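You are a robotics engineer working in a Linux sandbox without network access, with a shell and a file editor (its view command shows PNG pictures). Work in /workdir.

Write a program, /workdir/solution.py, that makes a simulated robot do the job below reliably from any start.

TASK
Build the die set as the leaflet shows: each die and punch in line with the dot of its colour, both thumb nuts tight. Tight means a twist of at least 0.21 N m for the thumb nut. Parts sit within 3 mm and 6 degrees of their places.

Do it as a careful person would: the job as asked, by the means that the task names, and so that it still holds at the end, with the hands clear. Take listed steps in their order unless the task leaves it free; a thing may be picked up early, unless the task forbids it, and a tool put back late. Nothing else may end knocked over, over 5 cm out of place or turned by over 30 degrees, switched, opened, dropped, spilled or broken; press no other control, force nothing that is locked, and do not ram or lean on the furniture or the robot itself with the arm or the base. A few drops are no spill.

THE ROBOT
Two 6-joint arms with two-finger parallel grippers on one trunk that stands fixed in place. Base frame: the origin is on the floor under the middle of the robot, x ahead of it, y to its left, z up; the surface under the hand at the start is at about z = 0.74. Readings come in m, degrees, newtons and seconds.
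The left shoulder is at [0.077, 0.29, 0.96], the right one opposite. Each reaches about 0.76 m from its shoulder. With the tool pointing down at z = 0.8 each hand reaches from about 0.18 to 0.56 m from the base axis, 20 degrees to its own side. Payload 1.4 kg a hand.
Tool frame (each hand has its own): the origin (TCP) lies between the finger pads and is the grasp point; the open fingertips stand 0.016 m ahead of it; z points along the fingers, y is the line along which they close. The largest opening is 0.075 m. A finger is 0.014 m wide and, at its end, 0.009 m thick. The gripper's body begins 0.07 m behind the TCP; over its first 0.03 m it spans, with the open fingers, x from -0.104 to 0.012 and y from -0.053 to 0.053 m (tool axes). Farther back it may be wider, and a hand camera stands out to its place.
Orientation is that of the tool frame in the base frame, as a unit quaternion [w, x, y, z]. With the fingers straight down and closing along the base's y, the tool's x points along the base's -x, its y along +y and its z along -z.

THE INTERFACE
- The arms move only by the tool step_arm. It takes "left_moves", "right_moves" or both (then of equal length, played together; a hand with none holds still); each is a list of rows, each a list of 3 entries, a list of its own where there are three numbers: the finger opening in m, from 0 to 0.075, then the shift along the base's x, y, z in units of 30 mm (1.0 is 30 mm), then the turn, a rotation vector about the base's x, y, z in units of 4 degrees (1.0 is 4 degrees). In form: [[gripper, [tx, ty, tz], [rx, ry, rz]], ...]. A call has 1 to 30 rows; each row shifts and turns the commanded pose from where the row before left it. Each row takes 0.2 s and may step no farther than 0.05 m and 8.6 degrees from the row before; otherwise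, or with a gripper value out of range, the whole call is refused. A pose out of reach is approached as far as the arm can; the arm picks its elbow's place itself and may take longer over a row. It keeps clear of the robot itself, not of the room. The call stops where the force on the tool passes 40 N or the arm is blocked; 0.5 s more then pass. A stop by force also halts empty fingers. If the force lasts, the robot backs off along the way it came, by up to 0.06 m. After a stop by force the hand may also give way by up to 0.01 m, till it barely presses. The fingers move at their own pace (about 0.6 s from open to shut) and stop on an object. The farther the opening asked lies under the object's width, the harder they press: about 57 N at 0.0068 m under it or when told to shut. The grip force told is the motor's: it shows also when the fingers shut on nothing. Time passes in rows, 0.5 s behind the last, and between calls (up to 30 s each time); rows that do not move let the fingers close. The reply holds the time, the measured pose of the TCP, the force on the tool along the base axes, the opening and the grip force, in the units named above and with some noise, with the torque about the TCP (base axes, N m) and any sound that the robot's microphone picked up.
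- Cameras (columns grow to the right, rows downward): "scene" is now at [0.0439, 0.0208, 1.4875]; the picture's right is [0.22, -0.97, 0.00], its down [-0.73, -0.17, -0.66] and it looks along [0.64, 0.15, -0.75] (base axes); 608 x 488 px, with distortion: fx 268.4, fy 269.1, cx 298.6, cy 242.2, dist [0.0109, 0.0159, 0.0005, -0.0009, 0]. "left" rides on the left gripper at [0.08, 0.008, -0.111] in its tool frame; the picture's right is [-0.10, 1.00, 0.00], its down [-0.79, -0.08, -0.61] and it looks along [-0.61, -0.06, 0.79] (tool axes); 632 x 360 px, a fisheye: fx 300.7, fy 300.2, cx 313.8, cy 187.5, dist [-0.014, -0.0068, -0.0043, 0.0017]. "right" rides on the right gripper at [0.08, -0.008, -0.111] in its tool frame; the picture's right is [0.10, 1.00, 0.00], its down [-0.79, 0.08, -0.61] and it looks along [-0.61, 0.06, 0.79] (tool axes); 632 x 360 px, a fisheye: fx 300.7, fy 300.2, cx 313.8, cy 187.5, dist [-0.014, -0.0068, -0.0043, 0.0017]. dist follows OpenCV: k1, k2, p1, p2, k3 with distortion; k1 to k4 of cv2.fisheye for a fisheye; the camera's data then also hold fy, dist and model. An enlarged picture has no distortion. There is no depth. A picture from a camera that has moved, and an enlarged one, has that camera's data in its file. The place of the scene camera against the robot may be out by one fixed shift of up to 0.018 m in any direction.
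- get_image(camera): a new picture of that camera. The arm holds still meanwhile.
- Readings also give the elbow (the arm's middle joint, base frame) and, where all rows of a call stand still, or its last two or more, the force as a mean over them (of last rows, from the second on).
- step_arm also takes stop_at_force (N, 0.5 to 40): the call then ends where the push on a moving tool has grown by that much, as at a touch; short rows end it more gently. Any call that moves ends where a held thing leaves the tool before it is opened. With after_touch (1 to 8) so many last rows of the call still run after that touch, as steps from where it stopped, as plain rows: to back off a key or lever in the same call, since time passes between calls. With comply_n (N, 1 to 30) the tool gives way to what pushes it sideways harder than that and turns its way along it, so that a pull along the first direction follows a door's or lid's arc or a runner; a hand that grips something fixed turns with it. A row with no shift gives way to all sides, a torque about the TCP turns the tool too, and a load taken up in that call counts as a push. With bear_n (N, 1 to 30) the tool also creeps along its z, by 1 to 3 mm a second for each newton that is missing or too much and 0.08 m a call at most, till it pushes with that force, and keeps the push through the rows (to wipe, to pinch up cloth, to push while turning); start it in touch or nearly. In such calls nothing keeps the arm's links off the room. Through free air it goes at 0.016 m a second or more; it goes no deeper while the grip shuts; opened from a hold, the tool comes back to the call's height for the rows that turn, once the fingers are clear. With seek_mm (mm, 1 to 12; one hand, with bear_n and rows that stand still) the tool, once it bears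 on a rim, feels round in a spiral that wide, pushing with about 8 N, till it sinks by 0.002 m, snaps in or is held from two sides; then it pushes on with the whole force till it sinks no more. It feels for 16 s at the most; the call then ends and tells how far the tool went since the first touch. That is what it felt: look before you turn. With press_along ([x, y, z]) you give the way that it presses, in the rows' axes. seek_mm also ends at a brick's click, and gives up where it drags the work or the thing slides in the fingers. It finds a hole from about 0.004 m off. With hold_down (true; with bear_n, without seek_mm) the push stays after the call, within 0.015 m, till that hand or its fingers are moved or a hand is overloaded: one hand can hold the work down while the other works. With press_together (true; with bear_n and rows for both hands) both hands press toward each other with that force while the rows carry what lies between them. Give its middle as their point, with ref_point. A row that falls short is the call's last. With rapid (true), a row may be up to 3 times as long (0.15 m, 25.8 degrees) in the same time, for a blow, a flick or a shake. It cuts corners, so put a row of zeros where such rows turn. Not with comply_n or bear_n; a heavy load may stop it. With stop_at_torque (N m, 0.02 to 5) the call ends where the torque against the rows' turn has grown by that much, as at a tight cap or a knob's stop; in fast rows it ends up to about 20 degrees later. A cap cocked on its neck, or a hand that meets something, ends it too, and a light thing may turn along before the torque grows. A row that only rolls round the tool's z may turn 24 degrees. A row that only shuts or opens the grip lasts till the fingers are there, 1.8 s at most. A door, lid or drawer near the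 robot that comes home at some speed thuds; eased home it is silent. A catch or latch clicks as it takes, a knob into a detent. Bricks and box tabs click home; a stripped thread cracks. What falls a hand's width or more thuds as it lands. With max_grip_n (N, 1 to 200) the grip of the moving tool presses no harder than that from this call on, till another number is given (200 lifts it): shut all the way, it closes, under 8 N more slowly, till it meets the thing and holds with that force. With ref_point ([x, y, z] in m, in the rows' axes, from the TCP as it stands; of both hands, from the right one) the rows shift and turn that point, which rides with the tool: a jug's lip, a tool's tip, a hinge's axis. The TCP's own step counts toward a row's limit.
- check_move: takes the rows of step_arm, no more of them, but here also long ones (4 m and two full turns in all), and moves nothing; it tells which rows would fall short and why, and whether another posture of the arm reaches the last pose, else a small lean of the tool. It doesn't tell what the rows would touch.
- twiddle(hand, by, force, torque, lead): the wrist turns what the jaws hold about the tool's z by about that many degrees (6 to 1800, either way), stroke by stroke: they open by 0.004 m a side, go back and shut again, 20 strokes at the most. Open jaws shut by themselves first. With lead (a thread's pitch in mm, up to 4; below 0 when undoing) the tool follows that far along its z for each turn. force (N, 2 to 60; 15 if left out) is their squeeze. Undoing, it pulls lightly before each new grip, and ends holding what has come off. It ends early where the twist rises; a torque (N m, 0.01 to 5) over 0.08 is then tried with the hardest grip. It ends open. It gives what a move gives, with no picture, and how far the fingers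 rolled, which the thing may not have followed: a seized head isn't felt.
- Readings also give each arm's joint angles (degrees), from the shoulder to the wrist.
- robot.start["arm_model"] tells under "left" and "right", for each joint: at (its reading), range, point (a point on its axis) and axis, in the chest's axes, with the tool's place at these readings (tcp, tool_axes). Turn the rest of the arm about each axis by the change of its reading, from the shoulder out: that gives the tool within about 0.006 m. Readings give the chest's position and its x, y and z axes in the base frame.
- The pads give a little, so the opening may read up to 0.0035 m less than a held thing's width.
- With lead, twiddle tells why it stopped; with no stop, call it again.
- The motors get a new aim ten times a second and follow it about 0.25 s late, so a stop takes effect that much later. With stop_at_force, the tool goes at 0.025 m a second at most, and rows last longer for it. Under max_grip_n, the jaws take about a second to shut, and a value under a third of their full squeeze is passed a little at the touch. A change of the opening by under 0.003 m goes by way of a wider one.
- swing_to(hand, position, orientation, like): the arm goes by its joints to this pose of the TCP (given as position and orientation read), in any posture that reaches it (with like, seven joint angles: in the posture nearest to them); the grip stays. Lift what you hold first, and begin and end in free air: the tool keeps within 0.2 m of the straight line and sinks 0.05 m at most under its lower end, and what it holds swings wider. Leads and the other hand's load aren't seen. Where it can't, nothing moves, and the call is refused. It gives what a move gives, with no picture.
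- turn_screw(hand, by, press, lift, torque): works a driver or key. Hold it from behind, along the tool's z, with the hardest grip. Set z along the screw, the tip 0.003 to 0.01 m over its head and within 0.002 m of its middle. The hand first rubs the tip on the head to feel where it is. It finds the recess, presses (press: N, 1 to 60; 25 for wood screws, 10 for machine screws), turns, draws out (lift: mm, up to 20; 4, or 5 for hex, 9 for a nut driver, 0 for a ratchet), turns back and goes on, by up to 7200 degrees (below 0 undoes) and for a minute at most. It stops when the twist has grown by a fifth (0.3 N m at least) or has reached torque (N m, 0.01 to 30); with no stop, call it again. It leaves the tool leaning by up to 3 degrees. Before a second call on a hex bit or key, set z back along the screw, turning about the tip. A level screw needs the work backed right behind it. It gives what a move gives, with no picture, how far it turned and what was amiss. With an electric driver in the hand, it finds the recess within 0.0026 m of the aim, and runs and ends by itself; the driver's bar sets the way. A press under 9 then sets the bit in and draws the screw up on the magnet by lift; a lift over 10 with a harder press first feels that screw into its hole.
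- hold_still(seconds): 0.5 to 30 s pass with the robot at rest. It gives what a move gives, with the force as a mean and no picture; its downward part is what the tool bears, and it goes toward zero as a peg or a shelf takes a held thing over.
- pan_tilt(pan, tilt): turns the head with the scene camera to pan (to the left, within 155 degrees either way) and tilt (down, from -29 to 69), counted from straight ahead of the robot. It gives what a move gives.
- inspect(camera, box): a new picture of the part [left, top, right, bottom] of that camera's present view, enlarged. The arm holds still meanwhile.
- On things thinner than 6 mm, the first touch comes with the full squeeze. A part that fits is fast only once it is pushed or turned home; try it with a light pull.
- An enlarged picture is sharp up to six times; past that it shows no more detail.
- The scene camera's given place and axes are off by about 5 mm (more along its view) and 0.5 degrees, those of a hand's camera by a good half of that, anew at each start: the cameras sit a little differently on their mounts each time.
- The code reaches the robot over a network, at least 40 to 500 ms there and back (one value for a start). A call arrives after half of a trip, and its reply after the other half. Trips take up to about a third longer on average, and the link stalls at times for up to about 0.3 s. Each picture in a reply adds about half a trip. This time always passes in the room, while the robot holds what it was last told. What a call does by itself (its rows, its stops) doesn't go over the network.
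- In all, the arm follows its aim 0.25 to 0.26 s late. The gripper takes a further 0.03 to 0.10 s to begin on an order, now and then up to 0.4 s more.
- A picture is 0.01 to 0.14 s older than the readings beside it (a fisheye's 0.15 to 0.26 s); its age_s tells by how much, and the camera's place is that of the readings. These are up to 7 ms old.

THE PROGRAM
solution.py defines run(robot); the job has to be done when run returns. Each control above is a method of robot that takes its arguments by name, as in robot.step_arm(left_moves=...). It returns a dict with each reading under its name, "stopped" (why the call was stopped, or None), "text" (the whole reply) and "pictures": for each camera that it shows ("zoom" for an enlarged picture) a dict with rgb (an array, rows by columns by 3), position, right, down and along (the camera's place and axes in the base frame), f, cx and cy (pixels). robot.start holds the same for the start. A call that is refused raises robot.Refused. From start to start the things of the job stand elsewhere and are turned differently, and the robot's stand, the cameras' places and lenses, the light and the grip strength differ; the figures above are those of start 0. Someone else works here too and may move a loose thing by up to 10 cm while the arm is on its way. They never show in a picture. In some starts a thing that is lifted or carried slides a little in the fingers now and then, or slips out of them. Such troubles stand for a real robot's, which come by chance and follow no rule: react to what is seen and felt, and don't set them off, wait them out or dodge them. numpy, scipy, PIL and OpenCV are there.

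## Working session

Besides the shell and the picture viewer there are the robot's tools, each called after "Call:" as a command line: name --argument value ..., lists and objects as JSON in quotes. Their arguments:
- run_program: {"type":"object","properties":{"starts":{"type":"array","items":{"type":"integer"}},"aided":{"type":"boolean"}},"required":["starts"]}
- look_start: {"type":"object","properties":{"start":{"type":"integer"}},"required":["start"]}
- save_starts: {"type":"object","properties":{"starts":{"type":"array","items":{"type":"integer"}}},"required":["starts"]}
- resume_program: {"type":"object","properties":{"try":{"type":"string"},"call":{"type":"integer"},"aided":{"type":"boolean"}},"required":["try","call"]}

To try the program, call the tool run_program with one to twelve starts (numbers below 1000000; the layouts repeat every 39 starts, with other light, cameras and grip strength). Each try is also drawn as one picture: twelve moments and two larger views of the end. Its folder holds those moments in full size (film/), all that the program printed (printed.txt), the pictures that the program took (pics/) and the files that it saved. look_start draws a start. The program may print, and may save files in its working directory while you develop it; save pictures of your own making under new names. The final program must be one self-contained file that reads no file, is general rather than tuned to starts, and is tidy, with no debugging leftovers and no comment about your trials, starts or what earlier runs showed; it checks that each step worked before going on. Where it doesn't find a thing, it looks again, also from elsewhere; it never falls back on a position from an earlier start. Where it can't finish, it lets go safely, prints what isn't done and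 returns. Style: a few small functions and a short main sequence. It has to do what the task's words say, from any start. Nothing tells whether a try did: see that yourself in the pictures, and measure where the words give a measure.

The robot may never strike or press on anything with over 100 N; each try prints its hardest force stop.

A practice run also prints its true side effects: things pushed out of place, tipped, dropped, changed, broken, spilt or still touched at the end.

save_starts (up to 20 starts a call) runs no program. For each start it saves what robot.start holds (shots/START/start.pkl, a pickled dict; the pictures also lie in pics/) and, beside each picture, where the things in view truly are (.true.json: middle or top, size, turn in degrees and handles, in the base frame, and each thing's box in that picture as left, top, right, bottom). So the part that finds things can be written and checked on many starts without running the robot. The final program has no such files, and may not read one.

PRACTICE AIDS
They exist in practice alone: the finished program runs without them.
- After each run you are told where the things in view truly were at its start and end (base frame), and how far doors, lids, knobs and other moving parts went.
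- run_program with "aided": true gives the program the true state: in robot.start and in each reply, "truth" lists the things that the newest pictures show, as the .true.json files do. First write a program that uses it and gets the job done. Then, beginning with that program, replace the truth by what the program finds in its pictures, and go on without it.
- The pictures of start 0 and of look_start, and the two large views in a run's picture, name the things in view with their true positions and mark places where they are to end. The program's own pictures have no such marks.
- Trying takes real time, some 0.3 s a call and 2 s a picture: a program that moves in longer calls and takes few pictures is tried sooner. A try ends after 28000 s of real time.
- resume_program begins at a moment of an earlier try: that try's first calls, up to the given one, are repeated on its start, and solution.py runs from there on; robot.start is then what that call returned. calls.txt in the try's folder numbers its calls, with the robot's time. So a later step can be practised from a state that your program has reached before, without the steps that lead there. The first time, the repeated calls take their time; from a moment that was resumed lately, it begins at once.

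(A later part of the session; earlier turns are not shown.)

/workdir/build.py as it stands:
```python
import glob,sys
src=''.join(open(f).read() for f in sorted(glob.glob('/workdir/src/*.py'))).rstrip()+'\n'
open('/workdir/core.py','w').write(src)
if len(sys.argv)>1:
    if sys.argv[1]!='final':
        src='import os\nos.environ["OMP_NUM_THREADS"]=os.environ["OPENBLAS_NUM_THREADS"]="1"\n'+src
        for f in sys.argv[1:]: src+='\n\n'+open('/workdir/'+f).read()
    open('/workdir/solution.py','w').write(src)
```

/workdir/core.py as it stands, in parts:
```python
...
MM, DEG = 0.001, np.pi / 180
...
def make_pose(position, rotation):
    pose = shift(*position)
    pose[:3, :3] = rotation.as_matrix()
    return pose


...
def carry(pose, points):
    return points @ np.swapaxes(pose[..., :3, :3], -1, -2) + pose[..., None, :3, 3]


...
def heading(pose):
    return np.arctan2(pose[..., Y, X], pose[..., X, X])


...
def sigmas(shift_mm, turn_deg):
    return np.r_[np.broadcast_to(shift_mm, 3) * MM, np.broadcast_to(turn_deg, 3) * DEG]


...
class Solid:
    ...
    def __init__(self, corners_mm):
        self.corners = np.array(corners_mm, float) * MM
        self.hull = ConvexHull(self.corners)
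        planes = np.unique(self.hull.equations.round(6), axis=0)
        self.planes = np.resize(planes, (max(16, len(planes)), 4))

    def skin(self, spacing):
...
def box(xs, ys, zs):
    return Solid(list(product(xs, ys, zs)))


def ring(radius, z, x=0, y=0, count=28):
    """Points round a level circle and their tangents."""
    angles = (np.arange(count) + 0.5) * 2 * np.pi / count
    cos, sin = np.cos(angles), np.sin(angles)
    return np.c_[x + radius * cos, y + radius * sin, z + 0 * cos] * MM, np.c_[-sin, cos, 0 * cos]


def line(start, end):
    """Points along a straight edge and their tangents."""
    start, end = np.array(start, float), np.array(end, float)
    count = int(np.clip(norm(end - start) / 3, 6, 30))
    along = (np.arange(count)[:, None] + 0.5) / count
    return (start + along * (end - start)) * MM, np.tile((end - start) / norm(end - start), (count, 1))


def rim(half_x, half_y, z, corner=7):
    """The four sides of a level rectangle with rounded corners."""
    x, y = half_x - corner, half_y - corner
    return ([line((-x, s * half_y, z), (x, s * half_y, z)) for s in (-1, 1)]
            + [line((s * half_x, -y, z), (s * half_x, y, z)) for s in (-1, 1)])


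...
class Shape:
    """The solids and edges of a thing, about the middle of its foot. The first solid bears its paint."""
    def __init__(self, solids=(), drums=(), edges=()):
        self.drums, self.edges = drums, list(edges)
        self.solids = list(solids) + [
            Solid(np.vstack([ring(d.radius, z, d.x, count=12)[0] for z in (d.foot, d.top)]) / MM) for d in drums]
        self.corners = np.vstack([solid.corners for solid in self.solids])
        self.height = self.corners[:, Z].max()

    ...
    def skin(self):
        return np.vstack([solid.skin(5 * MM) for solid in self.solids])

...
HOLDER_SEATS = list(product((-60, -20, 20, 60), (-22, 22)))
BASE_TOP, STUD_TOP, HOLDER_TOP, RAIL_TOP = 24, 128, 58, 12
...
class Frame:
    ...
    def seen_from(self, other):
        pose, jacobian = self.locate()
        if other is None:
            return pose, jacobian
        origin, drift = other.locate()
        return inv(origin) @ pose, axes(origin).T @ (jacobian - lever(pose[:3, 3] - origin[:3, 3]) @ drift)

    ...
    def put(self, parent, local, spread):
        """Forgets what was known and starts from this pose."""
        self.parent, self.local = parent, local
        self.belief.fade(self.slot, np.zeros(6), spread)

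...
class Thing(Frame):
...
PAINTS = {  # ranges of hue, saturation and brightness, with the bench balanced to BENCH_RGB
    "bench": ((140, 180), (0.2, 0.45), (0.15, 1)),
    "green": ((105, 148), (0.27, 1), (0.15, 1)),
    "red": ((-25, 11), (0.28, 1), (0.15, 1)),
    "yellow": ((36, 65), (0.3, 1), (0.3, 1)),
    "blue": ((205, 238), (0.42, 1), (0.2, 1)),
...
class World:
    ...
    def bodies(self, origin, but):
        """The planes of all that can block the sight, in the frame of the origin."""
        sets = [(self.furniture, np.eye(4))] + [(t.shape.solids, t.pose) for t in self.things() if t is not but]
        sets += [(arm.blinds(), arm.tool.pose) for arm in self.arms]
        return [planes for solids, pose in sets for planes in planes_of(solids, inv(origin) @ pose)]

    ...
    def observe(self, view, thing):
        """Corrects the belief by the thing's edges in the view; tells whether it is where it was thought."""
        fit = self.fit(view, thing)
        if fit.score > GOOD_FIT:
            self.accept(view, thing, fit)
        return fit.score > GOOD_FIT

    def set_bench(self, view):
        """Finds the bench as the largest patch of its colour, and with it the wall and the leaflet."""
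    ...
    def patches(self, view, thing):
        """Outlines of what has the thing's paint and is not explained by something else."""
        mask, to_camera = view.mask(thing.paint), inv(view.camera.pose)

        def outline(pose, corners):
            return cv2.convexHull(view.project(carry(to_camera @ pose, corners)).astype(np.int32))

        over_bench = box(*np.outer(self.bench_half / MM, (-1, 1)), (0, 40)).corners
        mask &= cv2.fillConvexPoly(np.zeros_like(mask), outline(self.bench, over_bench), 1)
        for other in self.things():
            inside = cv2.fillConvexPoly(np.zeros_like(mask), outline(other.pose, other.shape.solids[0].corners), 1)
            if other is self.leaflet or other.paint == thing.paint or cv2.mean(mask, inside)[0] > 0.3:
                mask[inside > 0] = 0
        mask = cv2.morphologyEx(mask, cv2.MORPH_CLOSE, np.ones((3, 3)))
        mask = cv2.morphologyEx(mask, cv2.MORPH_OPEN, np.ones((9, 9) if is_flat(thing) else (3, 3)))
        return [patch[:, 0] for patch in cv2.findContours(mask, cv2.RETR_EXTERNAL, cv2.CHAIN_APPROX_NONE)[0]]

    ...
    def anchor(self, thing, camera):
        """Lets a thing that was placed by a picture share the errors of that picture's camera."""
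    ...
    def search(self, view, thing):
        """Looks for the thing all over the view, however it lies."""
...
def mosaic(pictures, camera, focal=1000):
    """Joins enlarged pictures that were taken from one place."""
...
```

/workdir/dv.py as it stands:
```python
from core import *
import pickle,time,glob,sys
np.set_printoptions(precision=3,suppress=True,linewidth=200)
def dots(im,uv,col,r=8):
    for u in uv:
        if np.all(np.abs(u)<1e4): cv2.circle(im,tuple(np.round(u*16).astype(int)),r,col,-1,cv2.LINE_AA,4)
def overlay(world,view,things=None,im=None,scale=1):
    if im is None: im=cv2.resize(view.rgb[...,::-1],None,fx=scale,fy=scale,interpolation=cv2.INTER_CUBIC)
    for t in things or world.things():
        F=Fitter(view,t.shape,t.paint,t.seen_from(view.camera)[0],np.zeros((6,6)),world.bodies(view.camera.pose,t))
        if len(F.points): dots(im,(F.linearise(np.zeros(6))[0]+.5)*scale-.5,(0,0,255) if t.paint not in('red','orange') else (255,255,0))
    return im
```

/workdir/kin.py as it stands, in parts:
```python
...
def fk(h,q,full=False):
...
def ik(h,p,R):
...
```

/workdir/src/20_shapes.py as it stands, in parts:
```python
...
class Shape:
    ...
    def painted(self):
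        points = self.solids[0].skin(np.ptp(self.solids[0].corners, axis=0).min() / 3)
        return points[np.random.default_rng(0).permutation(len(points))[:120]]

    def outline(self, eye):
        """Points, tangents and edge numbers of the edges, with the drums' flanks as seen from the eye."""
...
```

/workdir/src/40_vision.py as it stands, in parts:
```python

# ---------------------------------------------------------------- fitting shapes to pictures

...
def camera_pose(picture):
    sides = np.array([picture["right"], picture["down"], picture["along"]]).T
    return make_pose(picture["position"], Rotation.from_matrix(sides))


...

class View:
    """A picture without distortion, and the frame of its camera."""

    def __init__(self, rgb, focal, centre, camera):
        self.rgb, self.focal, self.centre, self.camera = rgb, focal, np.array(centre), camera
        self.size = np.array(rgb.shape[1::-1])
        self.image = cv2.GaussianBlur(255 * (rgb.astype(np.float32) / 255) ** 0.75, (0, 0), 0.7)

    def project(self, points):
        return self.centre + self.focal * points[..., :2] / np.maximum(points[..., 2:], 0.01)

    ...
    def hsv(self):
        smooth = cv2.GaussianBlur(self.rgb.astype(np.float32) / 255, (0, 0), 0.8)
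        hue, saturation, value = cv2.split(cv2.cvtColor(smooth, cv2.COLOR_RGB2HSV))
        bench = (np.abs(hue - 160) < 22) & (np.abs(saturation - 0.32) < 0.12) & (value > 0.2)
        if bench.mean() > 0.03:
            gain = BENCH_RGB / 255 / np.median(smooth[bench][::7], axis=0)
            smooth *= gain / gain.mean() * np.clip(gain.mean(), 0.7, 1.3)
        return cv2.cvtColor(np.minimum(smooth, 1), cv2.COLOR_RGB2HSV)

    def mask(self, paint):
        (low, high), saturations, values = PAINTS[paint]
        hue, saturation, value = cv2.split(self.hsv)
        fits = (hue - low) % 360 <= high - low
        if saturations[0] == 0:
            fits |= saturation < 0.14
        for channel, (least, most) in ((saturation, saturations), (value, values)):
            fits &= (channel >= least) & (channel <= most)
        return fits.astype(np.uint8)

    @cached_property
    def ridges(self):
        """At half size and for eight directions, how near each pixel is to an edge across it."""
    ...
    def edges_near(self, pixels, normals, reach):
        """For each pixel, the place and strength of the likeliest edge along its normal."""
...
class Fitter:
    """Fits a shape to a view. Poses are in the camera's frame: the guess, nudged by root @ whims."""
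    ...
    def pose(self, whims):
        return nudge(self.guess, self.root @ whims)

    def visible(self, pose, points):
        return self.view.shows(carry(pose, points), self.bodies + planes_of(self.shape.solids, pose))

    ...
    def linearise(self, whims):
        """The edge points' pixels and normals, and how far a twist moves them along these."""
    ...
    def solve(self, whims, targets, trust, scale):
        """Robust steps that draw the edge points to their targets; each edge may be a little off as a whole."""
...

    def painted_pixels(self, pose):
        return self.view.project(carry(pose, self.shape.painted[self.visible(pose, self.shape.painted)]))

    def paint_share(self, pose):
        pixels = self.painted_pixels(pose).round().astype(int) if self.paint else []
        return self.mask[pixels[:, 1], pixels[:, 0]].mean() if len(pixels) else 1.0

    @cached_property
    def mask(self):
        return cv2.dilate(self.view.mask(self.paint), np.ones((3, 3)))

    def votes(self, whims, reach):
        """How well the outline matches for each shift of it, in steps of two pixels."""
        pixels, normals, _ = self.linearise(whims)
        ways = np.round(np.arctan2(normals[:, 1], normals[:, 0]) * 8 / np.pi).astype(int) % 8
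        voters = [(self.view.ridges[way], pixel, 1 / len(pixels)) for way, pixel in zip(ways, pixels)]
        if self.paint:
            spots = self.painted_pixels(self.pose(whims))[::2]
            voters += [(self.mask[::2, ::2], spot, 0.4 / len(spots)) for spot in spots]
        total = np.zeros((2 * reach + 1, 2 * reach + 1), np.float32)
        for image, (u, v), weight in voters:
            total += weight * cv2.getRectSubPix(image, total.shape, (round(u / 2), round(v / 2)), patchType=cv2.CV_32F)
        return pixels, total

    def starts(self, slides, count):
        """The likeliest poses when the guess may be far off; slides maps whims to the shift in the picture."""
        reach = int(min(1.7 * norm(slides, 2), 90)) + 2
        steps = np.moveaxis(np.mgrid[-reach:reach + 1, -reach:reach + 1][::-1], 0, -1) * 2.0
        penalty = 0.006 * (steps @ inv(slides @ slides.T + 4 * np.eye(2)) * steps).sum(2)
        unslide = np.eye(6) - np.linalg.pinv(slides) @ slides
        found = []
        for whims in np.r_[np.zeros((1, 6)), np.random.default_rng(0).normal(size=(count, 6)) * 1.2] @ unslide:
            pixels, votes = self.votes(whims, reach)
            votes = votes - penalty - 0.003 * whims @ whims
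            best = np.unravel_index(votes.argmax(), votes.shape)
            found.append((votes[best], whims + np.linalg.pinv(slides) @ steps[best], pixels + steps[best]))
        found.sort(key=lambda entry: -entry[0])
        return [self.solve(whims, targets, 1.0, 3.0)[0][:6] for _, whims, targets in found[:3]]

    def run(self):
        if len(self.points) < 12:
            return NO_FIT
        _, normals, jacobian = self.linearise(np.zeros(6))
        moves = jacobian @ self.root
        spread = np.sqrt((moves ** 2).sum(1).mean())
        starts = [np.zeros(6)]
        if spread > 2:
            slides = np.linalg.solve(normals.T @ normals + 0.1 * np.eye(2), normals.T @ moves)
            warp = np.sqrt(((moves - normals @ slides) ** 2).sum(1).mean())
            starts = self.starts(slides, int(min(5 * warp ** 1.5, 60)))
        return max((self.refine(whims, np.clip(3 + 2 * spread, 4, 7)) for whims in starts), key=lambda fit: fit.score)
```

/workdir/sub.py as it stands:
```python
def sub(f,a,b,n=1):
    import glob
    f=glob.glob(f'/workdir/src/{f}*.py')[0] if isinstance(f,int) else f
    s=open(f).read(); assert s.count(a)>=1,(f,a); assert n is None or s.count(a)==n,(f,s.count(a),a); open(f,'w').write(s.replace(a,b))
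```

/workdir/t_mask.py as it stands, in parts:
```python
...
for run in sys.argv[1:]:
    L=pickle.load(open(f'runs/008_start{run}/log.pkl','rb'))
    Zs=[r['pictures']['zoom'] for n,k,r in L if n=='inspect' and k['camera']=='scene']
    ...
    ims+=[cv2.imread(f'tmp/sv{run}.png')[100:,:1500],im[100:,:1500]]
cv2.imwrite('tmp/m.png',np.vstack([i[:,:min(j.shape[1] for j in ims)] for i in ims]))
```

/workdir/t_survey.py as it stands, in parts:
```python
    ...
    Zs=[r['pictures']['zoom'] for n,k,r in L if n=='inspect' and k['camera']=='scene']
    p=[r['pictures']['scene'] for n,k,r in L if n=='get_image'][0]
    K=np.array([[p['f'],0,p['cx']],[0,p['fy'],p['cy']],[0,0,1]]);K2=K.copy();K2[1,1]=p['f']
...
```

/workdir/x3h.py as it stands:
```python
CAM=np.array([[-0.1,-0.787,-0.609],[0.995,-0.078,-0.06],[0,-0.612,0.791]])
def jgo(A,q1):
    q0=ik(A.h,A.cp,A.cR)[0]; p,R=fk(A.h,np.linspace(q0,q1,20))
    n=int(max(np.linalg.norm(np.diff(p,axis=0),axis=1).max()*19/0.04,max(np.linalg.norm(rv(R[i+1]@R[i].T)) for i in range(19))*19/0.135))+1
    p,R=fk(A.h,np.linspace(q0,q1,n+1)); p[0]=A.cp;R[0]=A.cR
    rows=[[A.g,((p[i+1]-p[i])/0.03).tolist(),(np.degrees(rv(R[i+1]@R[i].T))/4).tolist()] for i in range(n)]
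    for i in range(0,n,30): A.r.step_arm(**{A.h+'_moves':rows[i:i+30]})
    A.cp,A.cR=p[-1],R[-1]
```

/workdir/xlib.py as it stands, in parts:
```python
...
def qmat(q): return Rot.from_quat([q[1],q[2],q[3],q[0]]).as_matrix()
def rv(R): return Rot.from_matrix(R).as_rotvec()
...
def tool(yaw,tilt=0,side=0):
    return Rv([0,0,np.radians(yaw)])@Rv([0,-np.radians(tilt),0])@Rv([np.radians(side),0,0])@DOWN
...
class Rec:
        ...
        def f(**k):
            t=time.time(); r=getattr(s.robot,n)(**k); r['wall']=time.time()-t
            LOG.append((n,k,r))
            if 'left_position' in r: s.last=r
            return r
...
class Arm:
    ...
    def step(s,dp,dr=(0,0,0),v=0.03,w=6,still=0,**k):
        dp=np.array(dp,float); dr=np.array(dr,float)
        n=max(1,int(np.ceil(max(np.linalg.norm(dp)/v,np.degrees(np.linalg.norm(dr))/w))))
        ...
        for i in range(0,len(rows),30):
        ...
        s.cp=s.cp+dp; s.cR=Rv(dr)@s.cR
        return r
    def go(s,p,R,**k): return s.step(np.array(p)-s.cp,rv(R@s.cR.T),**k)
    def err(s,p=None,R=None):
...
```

```bash
cd /workdir && python3 - <<'E'
from sub import sub
sub(40,"""        self.size = np.array(rgb.shape[1::-1])
""","""        self.size, self.masks = np.array(rgb.shape[1::-1]), {}
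""")
sub(40,"""        return cv2.cvtColor(np.minimum(smooth, 1), cv2.COLOR_RGB2HSV)

    def mask(self, paint):
        (low, high), saturations, values = PAINTS[paint]
        hue, saturation, value = cv2.split(self.hsv)
        fits = (hue - low) % 360 <= high - low
        if saturations[0] == 0:
            fits |= saturation < 0.14
        for channel, (least, most) in ((saturation, saturations), (value, values)):
            fits &= (channel >= least) & (channel <= most)
        return fits.astype(np.uint8)
""","""        return cv2.split(cv2.cvtColor(np.minimum(smooth, 1), cv2.COLOR_RGB2HSV))

    def mask(self, paint):
        if paint not in self.masks:
            ((low, high), saturations, values), (hue, saturation, value) = PAINTS[paint], self.hsv
            fits = ((hue >= low) & (hue <= high)) | (hue >= low + 360)
            if saturations[0] == 0:
                fits |= saturation < 0.14
            for channel, (least, most) in ((saturation, saturations), (value, values)):
                fits &= (channel >= least) & (channel <= most)
            self.masks[paint] = fits.astype(np.uint8)
        return self.masks[paint]
""")
sub(40,"""        return self.mask[pixels[:, 1], pixels[:, 0]].mean() if len(pixels) else 1.0

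    @cached_property
    def mask(self):
        return cv2.dilate(self.view.mask(self.paint), np.ones((3, 3)))

    def votes(self, whims, reach):
        \"\"\"How well the outline matches for each shift of it, in steps of two pixels.\"\"\"
        pixels, normals, _ = self.linearise(whims)
        ways = np.round(np.arctan2(normals[:, 1], normals[:, 0]) * 8 / np.pi).astype(int) % 8
        voters = [(self.view.ridges[way], pixel, 1 / len(pixels)) for way, pixel in zip(ways, pixels)]
        if self.paint:
            spots = self.painted_pixels(self.pose(whims))[::2]
            voters += [(self.mask[::2, ::2], spot, 0.4 / len(spots)) for spot in spots]
        total = np.zeros((2 * reach + 1, 2 * reach + 1), np.float32)
        for image, (u, v), weight in voters:
            total += weight * cv2.getRectSubPix(image, total.shape, (round(u / 2), round(v / 2)), patchType=cv2.CV_32F)
        return pixels, total
""","""        return self.view.mask(self.paint)[pixels[:, 1], pixels[:, 0]].mean() if len(pixels) else 1.0

    def votes(self, whims, reach, painted):
        \"\"\"How well the outline matches for each shift of it, in steps of two pixels.\"\"\"
        pixels, normals, _ = self.linearise(whims)
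        ways = np.round(np.arctan2(normals[:, 1], normals[:, 0]) * 8 / np.pi).astype(int) % 8
        votes = window_mean(self.view.ridges, ways, pixels, reach)
        if len(painted):
            spots = self.view.project(carry(self.pose(whims), painted))
            votes += 0.4 * window_mean([self.view.mask(self.paint)[::2, ::2]], [0] * len(spots), spots, reach)
        return pixels, votes
""")
sub(40,"""    def painted_pixels(self, pose):
        return self.view.project(carry(pose, self.shape.painted[self.visible(pose, self.shape.painted)]))

    def paint_share(self, pose):
        pixels = self.painted_pixels(pose).round().astype(int) if self.paint else []
""","""    def painted(self, pose):
        return self.shape.painted[self.visible(pose, self.shape.painted) & bool(self.paint)]

    def paint_share(self, pose):
        pixels = self.view.project(carry(pose, self.painted(pose))).round().astype(int)
""")
sub(40,"""        found = []
        for whims in""","""        found, painted = [], self.painted(self.guess)
        for whims in""")
sub(40,"self.votes(whims, reach)","self.votes(whims, reach, painted)")
sub(40,"""        return [self.solve(whims, targets, 1.0, 3.0)[0][:6] for _, whims, targets in found[:3]]
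""","""        return [self.solve(whims, targets, 1.0, 3.0)[0][:6] for _, whims, targets in found[:1 + min(count // 8, 2)]]
""")
sub(40,"int(min(5 * warp ** 1.5, 60))","int(min(warp ** 2, 50))")
sub(40,"""class View:
""","""def window_mean(images, numbers, pixels, reach):
    \"\"\"The mean of the windows round these pixels, each cut from its own half-size image.\"\"\"
    height, width = images[0].shape
    total = np.zeros((2 * reach + 1, 2 * reach + 1), np.float32)
    for number, (u, v) in zip(numbers, (pixels / 2 - reach).round().astype(int).tolist()):
        top, left = max(-v, 0), max(-u, 0)
        window = images[number][v + top:max(v + len(total), 0), u + left:max(u + len(total), 0)]
        total[top:top + window.shape[0], left:left + window.shape[1]] += window
    return total / len(pixels)


class View:
""")
sub(40,"""    height, width = images[0].shape
""","")
sub(50,"mask, to_camera = view.mask(thing.paint), inv","mask, to_camera = view.mask(thing.paint).copy(), inv")
E
cat >> dv.py <<'E'
def offsets(world,view,t,span=3):
    """per edge: mean offset in mm (outward for rings) and held share, at the believed pose"""
    T=t.seen_from(view.camera)[0];F=Fitter(view,t.shape,t.paint,T,np.zeros((6,6)),world.bodies(view.camera.pose,t))
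    if len(F.points)<5: return {}
    P,_,N=t.shape.outline(inv(T)[:3,3]);N=N[F.visible(T,P)]
    px,n,J=F.linearise(np.zeros(6));tg,s=view.edges_near(px,n,span);o=((tg-px)*n).sum(1)
    out=np.cross(F.tangents,[0,0,1.]);flank=norm(out,axis=1)<.5;out[flank]=F.points[flank]*[1,1,0]
    for k in np.unique(N):
        m=N==k
        if np.ptp(F.tangents[m],axis=0).max()<1e-6 and not flank[m][0]: out[m]*=np.sign(out[m][0]@F.points[m][0])
    out/=norm(out,axis=1,keepdims=True)+1e-9;g=(J[:,:3]*(out@T[:3,:3].T)).sum(1)/1000
    return {int(k):(np.median((o/g)[(N==k)&(s>3)]),((N==k)&(s>3)).sum()/(N==k).sum(),np.median(np.abs(o/g-np.median((o/g)[(N==k)&(s>3)]))[(N==k)&(s>3)])) for k in np.unique(N) if ((N==k)&(s>3)).sum()>2}
def survey_log(run):
    L=pickle.load(open(run+'/log.pkl','rb'))
    Zs=[r['pictures']['zoom'] for n,k,r in L if n=='inspect' and k['camera']=='scene']
    p=[r['pictures']['scene'] for n,k,r in L if n=='get_image'][0]
    K=np.array([[p['f'],0,p['cx']],[0,p['fy'],p['cy']],[0,0,1]]);K2=K.copy();K2[1,1]=p['f']
    w=World();w.head.put(None,camera_pose(p),sigmas(10,.5))
    v0=View(cv2.undistort(p['rgb'],K,np.array(p['dist']),None,K2),p['f'],(p['cx'],p['cy']),w.head);w.set_bench(v0)
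    v=mosaic(Zs,w.head);w.anchor(w.leaflet,w.head);w.observe(v,w.leaflet)
    return w,v,v0,L
E
python3 build.py && cat > t1.py <<'E'
from dv import *
ims=[]
for s in (0,11,3):
    w,v,v0,L=survey_log(f'runs/008_start{s}')
    for t in w.kit[:2]: f=w.search(v,t)
    w.holder.found or w.holder.put(None,w.head.pose@f.pose,np.zeros(6))
    im=overlay(w,v,[w.holder],scale=2.5);c=(v.project(w.holder.seen_from(w.head)[0][:3,3])*2.5).astype(int)
    a=v0.rgb[:420,:600,::-1].copy();a[v0.mask('bench')[:420,:600]>0]=(0,0,255)
    ims.append(np.vstack([im[c[1]-300:c[1]+160,c[0]-300:c[0]+300] if c[0]+300<im.shape[1] else im[c[1]-300:c[1]+160,-600:],a]))
    print({k:np.round(o,2).tolist() for k,o in offsets(w,v,w.holder).items()})
cv2.imwrite('tmp/m.png',np.hstack(ims))
E
python3 t1.py
```

```text
{0: [-0.74, 0.77, 0.2], 1: [2.8, 1.0, 0.07], 2: [-0.02, 1.0, 0.26], 3: [0.35, 1.0, 0.04], 5: [0.2, 1.0, 0.05], 8: [-0.38, 0.75, 0.36], 9: [-1.47, 0.92, 0.95], 10: [-0.49, 0.75, 0.47], 11: [0.95, 0.5, 0.75], 12: [-0.3, 0.75, 0.34], 13: [0.89, 0.5, 0.5], 14: [-0.7, 0.75, 0.33], 15: [-1.12, 0.92, 0.9]}
{0: [0.08, 1.0, 0.11], 1: [0.81, 1.0, 0.15], 2: [-0.02, 1.0, 0.13], 3: [0.45, 1.0, 0.11], 4: [-2.28, 1.0, 0.09], 6: [-0.74, 1.0, 0.07], 8: [0.11, 0.92, 0.66], 9: [1.05, 0.83, 0.54], 10: [-0.79, 1.0, 0.2], 11: [1.68, 0.75, 0.12], 12: [-0.81, 1.0, 0.22], 13: [1.49, 0.92, 0.61], 14: [0.26, 1.0, 0.38], 15: [1.37, 0.83, 0.39]}
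{0: [-1.18, 1.0, 0.08], 1: [1.67, 1.0, 0.12], 2: [-0.35, 1.0, 0.07], 3: [0.16, 1.0, 0.09], 5: [-0.06, 1.0, 0.07], 7: [-0.3, 1.0, 0.09], 8: [-0.61, 0.75, 0.18], 9: [-0.04, 0.92, 0.49], 10: [-0.41, 0.83, 0.42], 11: [1.45, 0.33, 0.29], 12: [-0.17, 1.0, 0.57], 13: [1.53, 0.5, 0.48], 14: [-0.51, 0.83, 0.35], 15: [0.26, 1.0, 0.6]}
```

View /workdir/tmp/m.png

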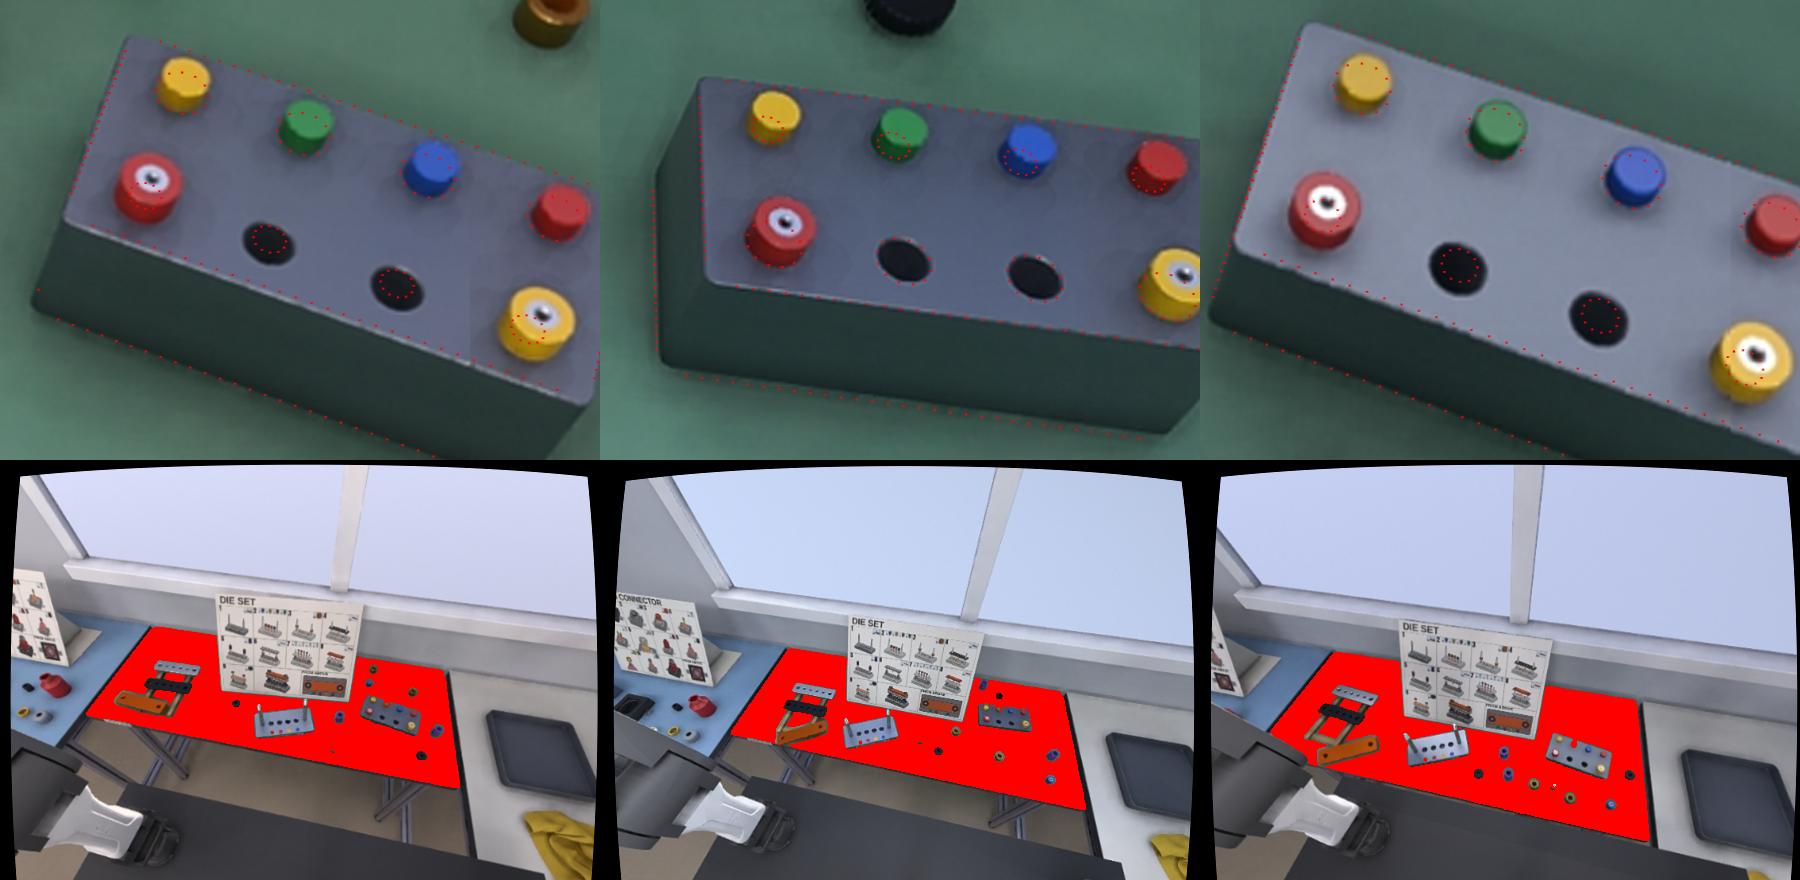

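```bash
cd /workdir && python3 - <<'E'
from sub import sub
sub(20,"""    def __init__(self, solids=(), drums=(), edges=()):
        self.drums, self.edges = drums, list(edges)
""","""    def __init__(self, solids=(), drums=(), edges=(), painted=None):
        self.drums, self.edges = drums, list(edges)
""")
sub(20,"""        self.height = self.corners[:, Z].max()
""","""        self.height = self.corners[:, Z].max()
        if painted is None:
            painted = self.solids[0].skin(np.ptp(self.solids[0].corners, axis=0).min() / 3)
        self.painted = np.random.default_rng(0).permutation(painted)[:120]
""")
sub(20,"""    @cached_property
    def painted(self):
        points = self.solids[0].skin(np.ptp(self.solids[0].corners, axis=0).min() / 3)
        return points[np.random.default_rng(0).permutation(len(points))[:120]]

""","")
sub(20,"""                     + [line((0, y, 3), (90, y, 153)) for y in (-211, 211)]),""","""                     + [line((0, y, 3), (90, y, 153)) for y in (-211, 211)],
                     painted=np.vstack([line((-8, -230, 0), (-8, 230, 0))[0]]
                                       + [line((0, y, 0), (40, y, 0))[0] for y in (-222, 222)])),""")
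sub(20,"""                    edges=rim(81.6, 39.6, HOLDER_TOP) + rim(82, 40, 0)
                    + [ring(8.4 if y < 0 else 5, HOLDER_TOP, x, y, 12) for x, y in HOLDER_SEATS]),""","""                    edges=rim(81.6, 39.6, HOLDER_TOP) + rim(82, 40, 0)),""")
sub(50,'Thing(self.belief, "leaflet")','Thing(self.belief, "leaflet", "bench")')
sub(50,"sigmas([15, 20, 0], [0, 0, 2])","sigmas([15, 40, 0], [0, 0, 1.5])")
sub(50,"if (y > 0) == (thing.kind == \"punch\") and norm(","if norm(")
sub(50,"for flip in (0,) if loose else (0, np.pi):","for flip in (0, np.pi) if thing is self.base else (0,):")
E
python3 build.py && cat > t1.py <<'E'
from dv import *
import core
W=[]
for s in (0,11,3,2,5,13,16,18):
    w,v,v0,L=survey_log(f'runs/008_start{s}');w.search(v,w.base);W.append((w,v));print((inv(w.bench)@w.leaflet.pose)[:2,3],end='')
for hx,hy in((82,40),(82,38),(82,37),(83,38),(81,38)):
    sh=Shape([box((-hx,hx),(-hy,hy),(0,58))],edges=rim(hx-.4,hy-.4,58)+rim(hx,hy,0));S=[];O={}
    for w,v in W:
        st=w.belief.mean.copy(),w.belief.cov.copy();w.holder.shape=sh;S.append(w.search(v,w.holder).score)
        if w.holder.found:
            fl=np.sin(heading(w.holder.pose))>0
            for k,o in offsets(w,v,w.holder).items(): O.setdefault(k^1 if fl else k,[]).append(o[0])
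        w.belief.mean,w.belief.cov=st
    print(hx,hy,np.round(S,2),{k:round(float(np.mean(o)),2) for k,o in sorted(O.items())})
E
python3 t1.py
```

```text
[ 0.016 -0.038][-0.001  0.008][ 0.002 -0.033][-0.006  0.017][-0.013  0.006][-0.004  0.011][-0.005  0.005][-0.012  0.011]82 40 [0.73 0.5  0.83 0.65 0.66 0.66 0.9  0.66] {0: 0.34, 1: 0.21, 2: 0.01, 3: -0.1, 4: -1.5, 6: -0.68}
82 38 [0.62 0.44 0.67 0.52 0.57 0.59 0.67 0.68] {0: 0.49, 1: 0.13, 2: 0.1, 3: -0.18, 4: -1.27, 6: -0.56}
82 37 [0.63 0.43 0.72 0.59 0.57 0.57 0.64 0.59] {0: 0.68, 1: 0.97, 2: 0.15, 3: -0.23, 4: -1.07, 6: -0.48}
83 38 [0.66 0.46 0.4  0.44 0.37 0.35 0.36 0.44] {0: 0.18, 1: 0.78, 2: -0.2, 3: -0.26, 4: -1.52, 6: -1.43}
81 38 [0.59 0.45 0.66 0.46 0.57 0.52 0.72 0.66] {0: 0.67, 1: -0.26, 2: 0.63, 3: 0.7, 4: -1.13, 6: 0.1}
```

```bash
cd /workdir && cat > t1.py <<'E'
from dv import *
ims=[]
for s in (0,3,11):
    w,v,v0,L=survey_log(f'runs/008_start{s}')
    im=overlay(w,v,[w.leaflet]);c=(v.project(w.leaflet.seen_from(w.head)[0][:3,3])).astype(int)
    a=overlay(w,v0,[w.leaflet],scale=2.5);c0=(v0.project(w.leaflet.seen_from(w.head)[0][:3,3])*2.5).astype(int)
    ims.append(np.vstack([im[c[1]-200:c[1]+100,c[0]-300:c[0]+300],a[c0[1]-300:c0[1]+100,c0[0]-300:c0[0]+300]]))
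cv2.imwrite('tmp/m.png',np.hstack(ims))
E
python3 t1.py
```

```text
(no output)
```

View /workdir/tmp/m.png

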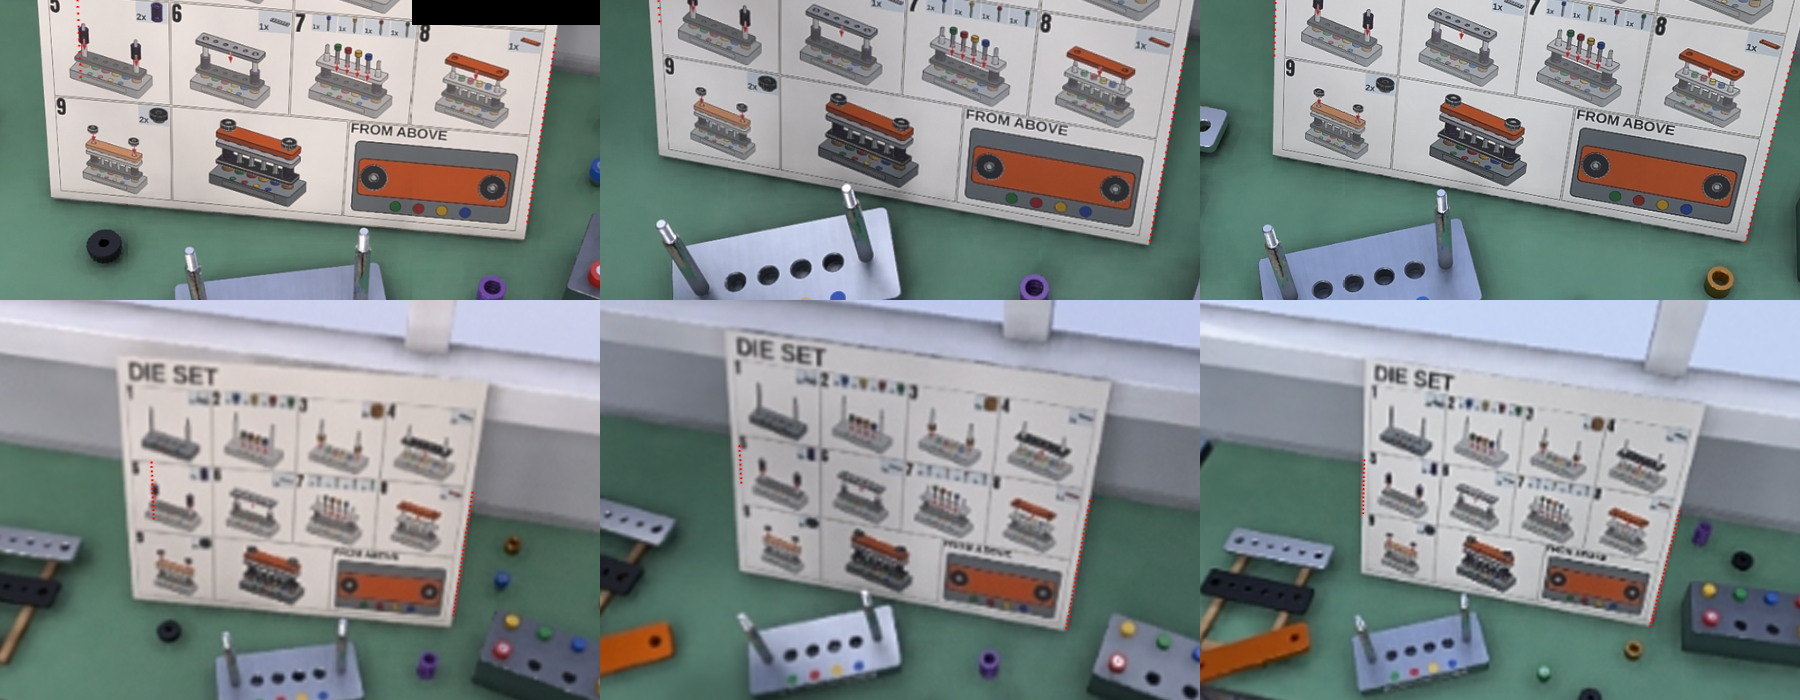

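```bash
cd /workdir && python3 - <<'E'
from sub import sub
sub(20,"""edges=[line((0, -205, 3), (0, 205, 3))]
                     + [line((0, y, 3), (90, y, 153)) for y in (-211, 211)],""","""edges=[line((-2, -205, 3), (-2, 205, 3))]
                     + [line((-2, y, 3), (76, y, 131)) for y in (-211, 211)],""")
sub(20,"rim(82, 40, 0)),","rim(82, 40, 2)),")
E
python3 build.py && OMP_NUM_THREADS=1 python3 t_survey.py | sed 's/([0-9]*)//g' | sed 's/\[.green.*\]//'
cat > t2.py <<'E'
from dv import *
from scipy.optimize import least_squares
def mount(side): 
    M=np.array([[-0.098*side,-0.787,-0.609],[0.995,-0.077*side,-0.06*side],[0,-0.612,0.791]]); return make_pose([.080,.008*side,-.112],Rotation.from_matrix(M))
M=mount(1)
def pr(P): c=carry(inv(M),np.array([P])*MM)[0];return 631.8*c[:2]/c[2]+[312.6,334.3]
obs={'A':[(786,270),(1109,239),(1511,260),(1643,247)],'B':[(797,305),(1106,280),(1519,295),(1645,285)],'D':[(771,268),(1119,238),(1501,260),(1653,246)],'E':[(720,337),(1178,303),(1472,322),(1690,308)],'G':[(655,520),(1232,480),(1447,503),(1703,483)]}
for k,o in obs.items():
    o=np.array(o,float)-[[632,0],[632,0],[1264,0],[1264,0]]
    f=lambda p:np.concatenate([pr([p[0],s*(w+p[1])+p[3],p[2]])-u for (s,w),u in zip([(-1,37.5),(1,37.5),(-1,15),(1,15)],o)])
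    r=least_squares(f,[0,0,0,0]);print(k,r.x.round(1),np.abs(r.fun).max().round(1))
E
python3 t2.py
```

```text
_start0 [0.577 0.218] -0.0 [0.454 1.174] [-0.03  -0.015] True  5.4s
   0.44 silbas 0.88 silhol 0.74 silpun 0.89 blastr 0.87 oratop 0.92 gredie 0.71 reddie 0.96 yeldie 0.95 bludie 0.96 grepun 0.89 redpun 0.97 yelpun 0.99 blupun 0.92 brospa 0.87 purspr 0.96 blanut 0.81 brospa 0.85 purspr 0.93 blanut 0.77
_start10 [0.483 0.148] 0.1 [0.447 1.151] [-0.013  0.014] True  4.4s
   0.98 silbas 0.85 silhol 0.59 silpun 0.89 blastr 0.87 oratop 0.95 gredie 0.78 reddie 0.99 yeldie 0.91 bludie 0.83 grepun 0.85 redpun 0.93 yelpun 1.00 blupun 0.78 brospa 0.85 purspr 0.94 blanut 0.84 brospa 0.84 purspr 0.95 blanut 0.72
_start11 [0.507 0.094] -0.4 [0.436 1.133] [0.001 0.007] True  4.9s
   0.99 silbas 0.86 silhol 0.54 silpun 0.84 blastr 0.86 oratop 0.65 L4 gredie 0.82 reddie 0.96 yeldie 0.94 bludie 0.85 grepun 0.95 redpun 1.00 yelpun 1.00 blupun 0.92 brospa 0.87 purspr 0.98 blanut 0.77 brospa 0.85 purspr 0.91 blanut 0.76
_start12 [0.585 0.159] -0.6 [0.443 1.145] [-0.01  -0.001] True  4.6s
   0.94 silbas 0.88 silhol 0.65 silpun 0.89 blastr 0.91 oratop 0.81 L7 gredie 0.90 reddie 0.97 yeldie 0.90 bludie 0.93 grepun 0.85 redpun 0.90 yelpun 1.00 blupun 0.90 brospa 0.87 purspr 0.98 blanut 0.84 brospa 0.82 purspr 0.97 blanut 0.83
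_start13 [0.561 0.102] -0.5 [0.44  1.136] [-0.002  0.01 ] True  4.5s
   0.98 silbas 0.84 silhol 0.66 silpun 0.83 blastr 0.89 oratop 0.89 L6 gredie 0.84 reddie 0.95 yeldie 0.91 bludie 0.85 grepun 0.89 redpun 0.96 yelpun 0.95 blupun 0.96 brospa 0.91 purspr 0.97 blanut 0.89 brospa 0.90 purspr 0.96 blanut 0.88
_start16 [0.56  0.255] 0.2 [0.445 1.143] [-0.003  0.005] True  4.6s
   0.96 silbas 0.74 silhol 0.81 silpun 0.83 blastr 0.89 oratop 0.84 gredie 0.86 reddie 0.96 yeldie 0.93 bludie 0.88 grepun 0.86 redpun 0.94 yelpun 1.00 blupun 0.91 brospa 0.90 purspr 0.99 blanut 0.88 brospa 0.91 purspr 0.96 blanut 0.85
_start18 [0.482 0.205] 0.1 [0.44  1.131] [-0.009  0.01 ] True  5.0s
   0.97 silbas 0.88 silhol 0.66 silpun 0.88 blastr 0.88 oratop 0.82 gredie 0.91 reddie 0.91 yeldie 0.92 bludie 0.94 grepun 0.73 redpun 0.96 yelpun 1.00 blupun 0.94 brospa 0.88 purspr 0.95 blanut 0.80 brospa 0.88 purspr 0.93 blanut 0.78
_start2 [0.527 0.093] 0.4 [0.441 1.137] [-0.003  0.017] True  11.0s
   0.98 silbas 0.82 silhol 0.62 silpun 0.88 blastr 0.82 oratop 0.81 gredie 0.87 reddie 0.96 yeldie 0.85 bludie 0.96 grepun 0.81 redpun 0.90 yelpun 0.96 blupun 0.90 brospa 0.84 purspr 0.96 blanut 0.82 brospa 0.82 purspr 0.94 blanut 0.61
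_start3 [0.429 0.239] 0.0 [0.445 1.143] [-0.011 -0.033] True  5.9s
   0.97 silbas 0.84 silhol 0.80 silpun 0.80 blastr 0.81 oratop 0.79 L17 gredie 0.74 reddie 0.91 yeldie 0.87 bludie 0.82 grepun 0.82 redpun 0.92 yelpun 0.99 blupun 0.91 brospa 0.90 purspr 0.94 blanut 0.83 brospa 0.87 purspr 0.95 blanut 0.75
_start5 [0.526 0.218] 0.9 [0.444 1.15 ] [-0.012  0.007] True  6.3s
   0.97 silbas 0.80 silhol 0.69 silpun 0.90 blastr 0.87 oratop 0.84 gredie 0.87 reddie 0.96 yeldie 0.94 bludie 0.92 grepun 0.86 redpun 1.00 yelpun 1.00 blupun 0.90 brospa 0.88 purspr 0.93 blanut 0.83 brospa 0.79 purspr 0.92 blanut 0.81
_start7 [0.468 0.253] 0.5 [0.443 1.139] [-0.006  0.008] True  7.8s
   0.93 silbas 0.80 silhol 0.67 silpun 0.79 blastr 0.86 oratop 0.74 L24 gredie 0.77 reddie 0.89 yeldie 0.84 bludie 0.83 grepun 0.80 redpun 0.90 yelpun 0.96 blupun 0.94 brospa 0.87 purspr 0.97 blanut 0.78 brospa 0.81 purspr 0.89 blanut 0.77
_start9 [0.463 0.097] 0.3 [0.439 1.137] [-0.004  0.011] True  6.5s
   0.98 silbas 0.86 silhol 0.59 silpun 0.84 blastr 0.85 oratop 0.90 gredie 0.80 reddie 0.95 yeldie 0.93 bludie 0.81 grepun 0.93 redpun 0.99 yelpun 1.00 blupun 0.92 brospa 0.90 purspr 0.93 blanut 0.79 brospa 0.86 purspr 0.93 blanut 0.75
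A [ 4.6  0.6 16.6  0.6] 2.3
B [-6.1  0.5 16.8  0.7] 1.5
D [ 6.6  2.5 13.7  0.5] 1.2
E [ 10.5   5.5 -16.7   1.4] 4.3
G [  8.4   3.  -56.    0.1] 5.8
```

```bash
cd /workdir
cat > x6.py <<'E'
def run(robot):
    rob=Rec(robot); A=Arm(rob,'left'); h='left'; out=[]
    def send(Q,tag,**k):
        p,R=fk(h,np.array(Q));rows=[];cp,cR=A.cp,A.cR
        for a,b in zip(p,R):
            rows.append([A.g,((a-cp)/0.03).tolist(),(np.degrees(rv(b@cR.T))/4).tolist()]);cp,cR=a,b
        r=rob.step_arm(left_moves=rows,**k);A.cp,A.cR=cp,cR
        out.append((tag,np.array(Q[-1]),np.array(r['left_position']),qmat(r['left_orientation']),np.radians(np.delete(r['left_joint angles'],2)),r['t']))
    q0=ik(h,np.array([.36,.2,.92]),tool(-15))[0]; jgo(A,q0); d=np.radians
    for j in (0,2,3):
        e=np.eye(6)[j];send([q0-d(3)*e]*2,'pre');send([q0]*2,f'base{j}')
        for k in list(range(1,9))+list(range(7,-22,-2))[:]: send([q0+d(.06*k)*e],f'step{j}')
        send([q0]*2,'back')
    for k in range(5):
        send([q0+d(np.array([2,-2,2,-2,2,2]))]*2,'off');send([q0+d(np.array([1,-1,1,-1,1,1])),q0,q0],'rep')
    for k in range(5):
        send([q0+d(np.random.uniform(-3,3,6))]*2,'off')
        send([q0+d(1.0)*(1-i/14)*(-1)**i*np.array([.6,1.2,1.2,1,1,.8]) for i in range(14) for _ in range(2)]+[q0],'dith2')
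    for k in range(5):
        send([q0+d(np.random.uniform(-3,3,6))]*2,'off')
        send([q0+d(1.6)*(1-i/20)*(-1)**i*np.array([.6,1.2,1.2,1,1,.8]) for i in range(20)]+[q0],'dith1')
    for k in range(4): send([q0],'wait')
    # touch the bench, and see what the command is afterwards
    T=robot.start['truth'];b=[t for t in T if 'base' in t['name']][0]
    p=np.array([b['centre'][0]-.02,b['centre'][1]+.17,.80]);R=tool(0)
    jgo(A,ik(h,p+[0,0,.12],R)[0]);A.g=0.0;A.go(p,R,still=3);print('before',A.err())
    for f in (6,12,25):
        r=A.step([0,0,-.08],v=.005,stop_at_force=f);print(f,r['stopped'],r['t'],r['left_position'],r['left_force'],A.cp);print(r['text'][:400])
        r=A.step([0,0,0],still=3);print(r['left_position'],r['left_force'])
        for k in range(3): r=A.step([0,0,.004]);print(r['left_position'],r['left_force'])
        r=A.step([0,0,.03],still=2);print(r['left_position'],r['left_force'],r['left_joint angles'])
    pickle.dump(out,open('out.pkl','wb'))
E
cat xlib.py kin.py x3h.py x6.py > solution.py
```

```text
(no output)
```

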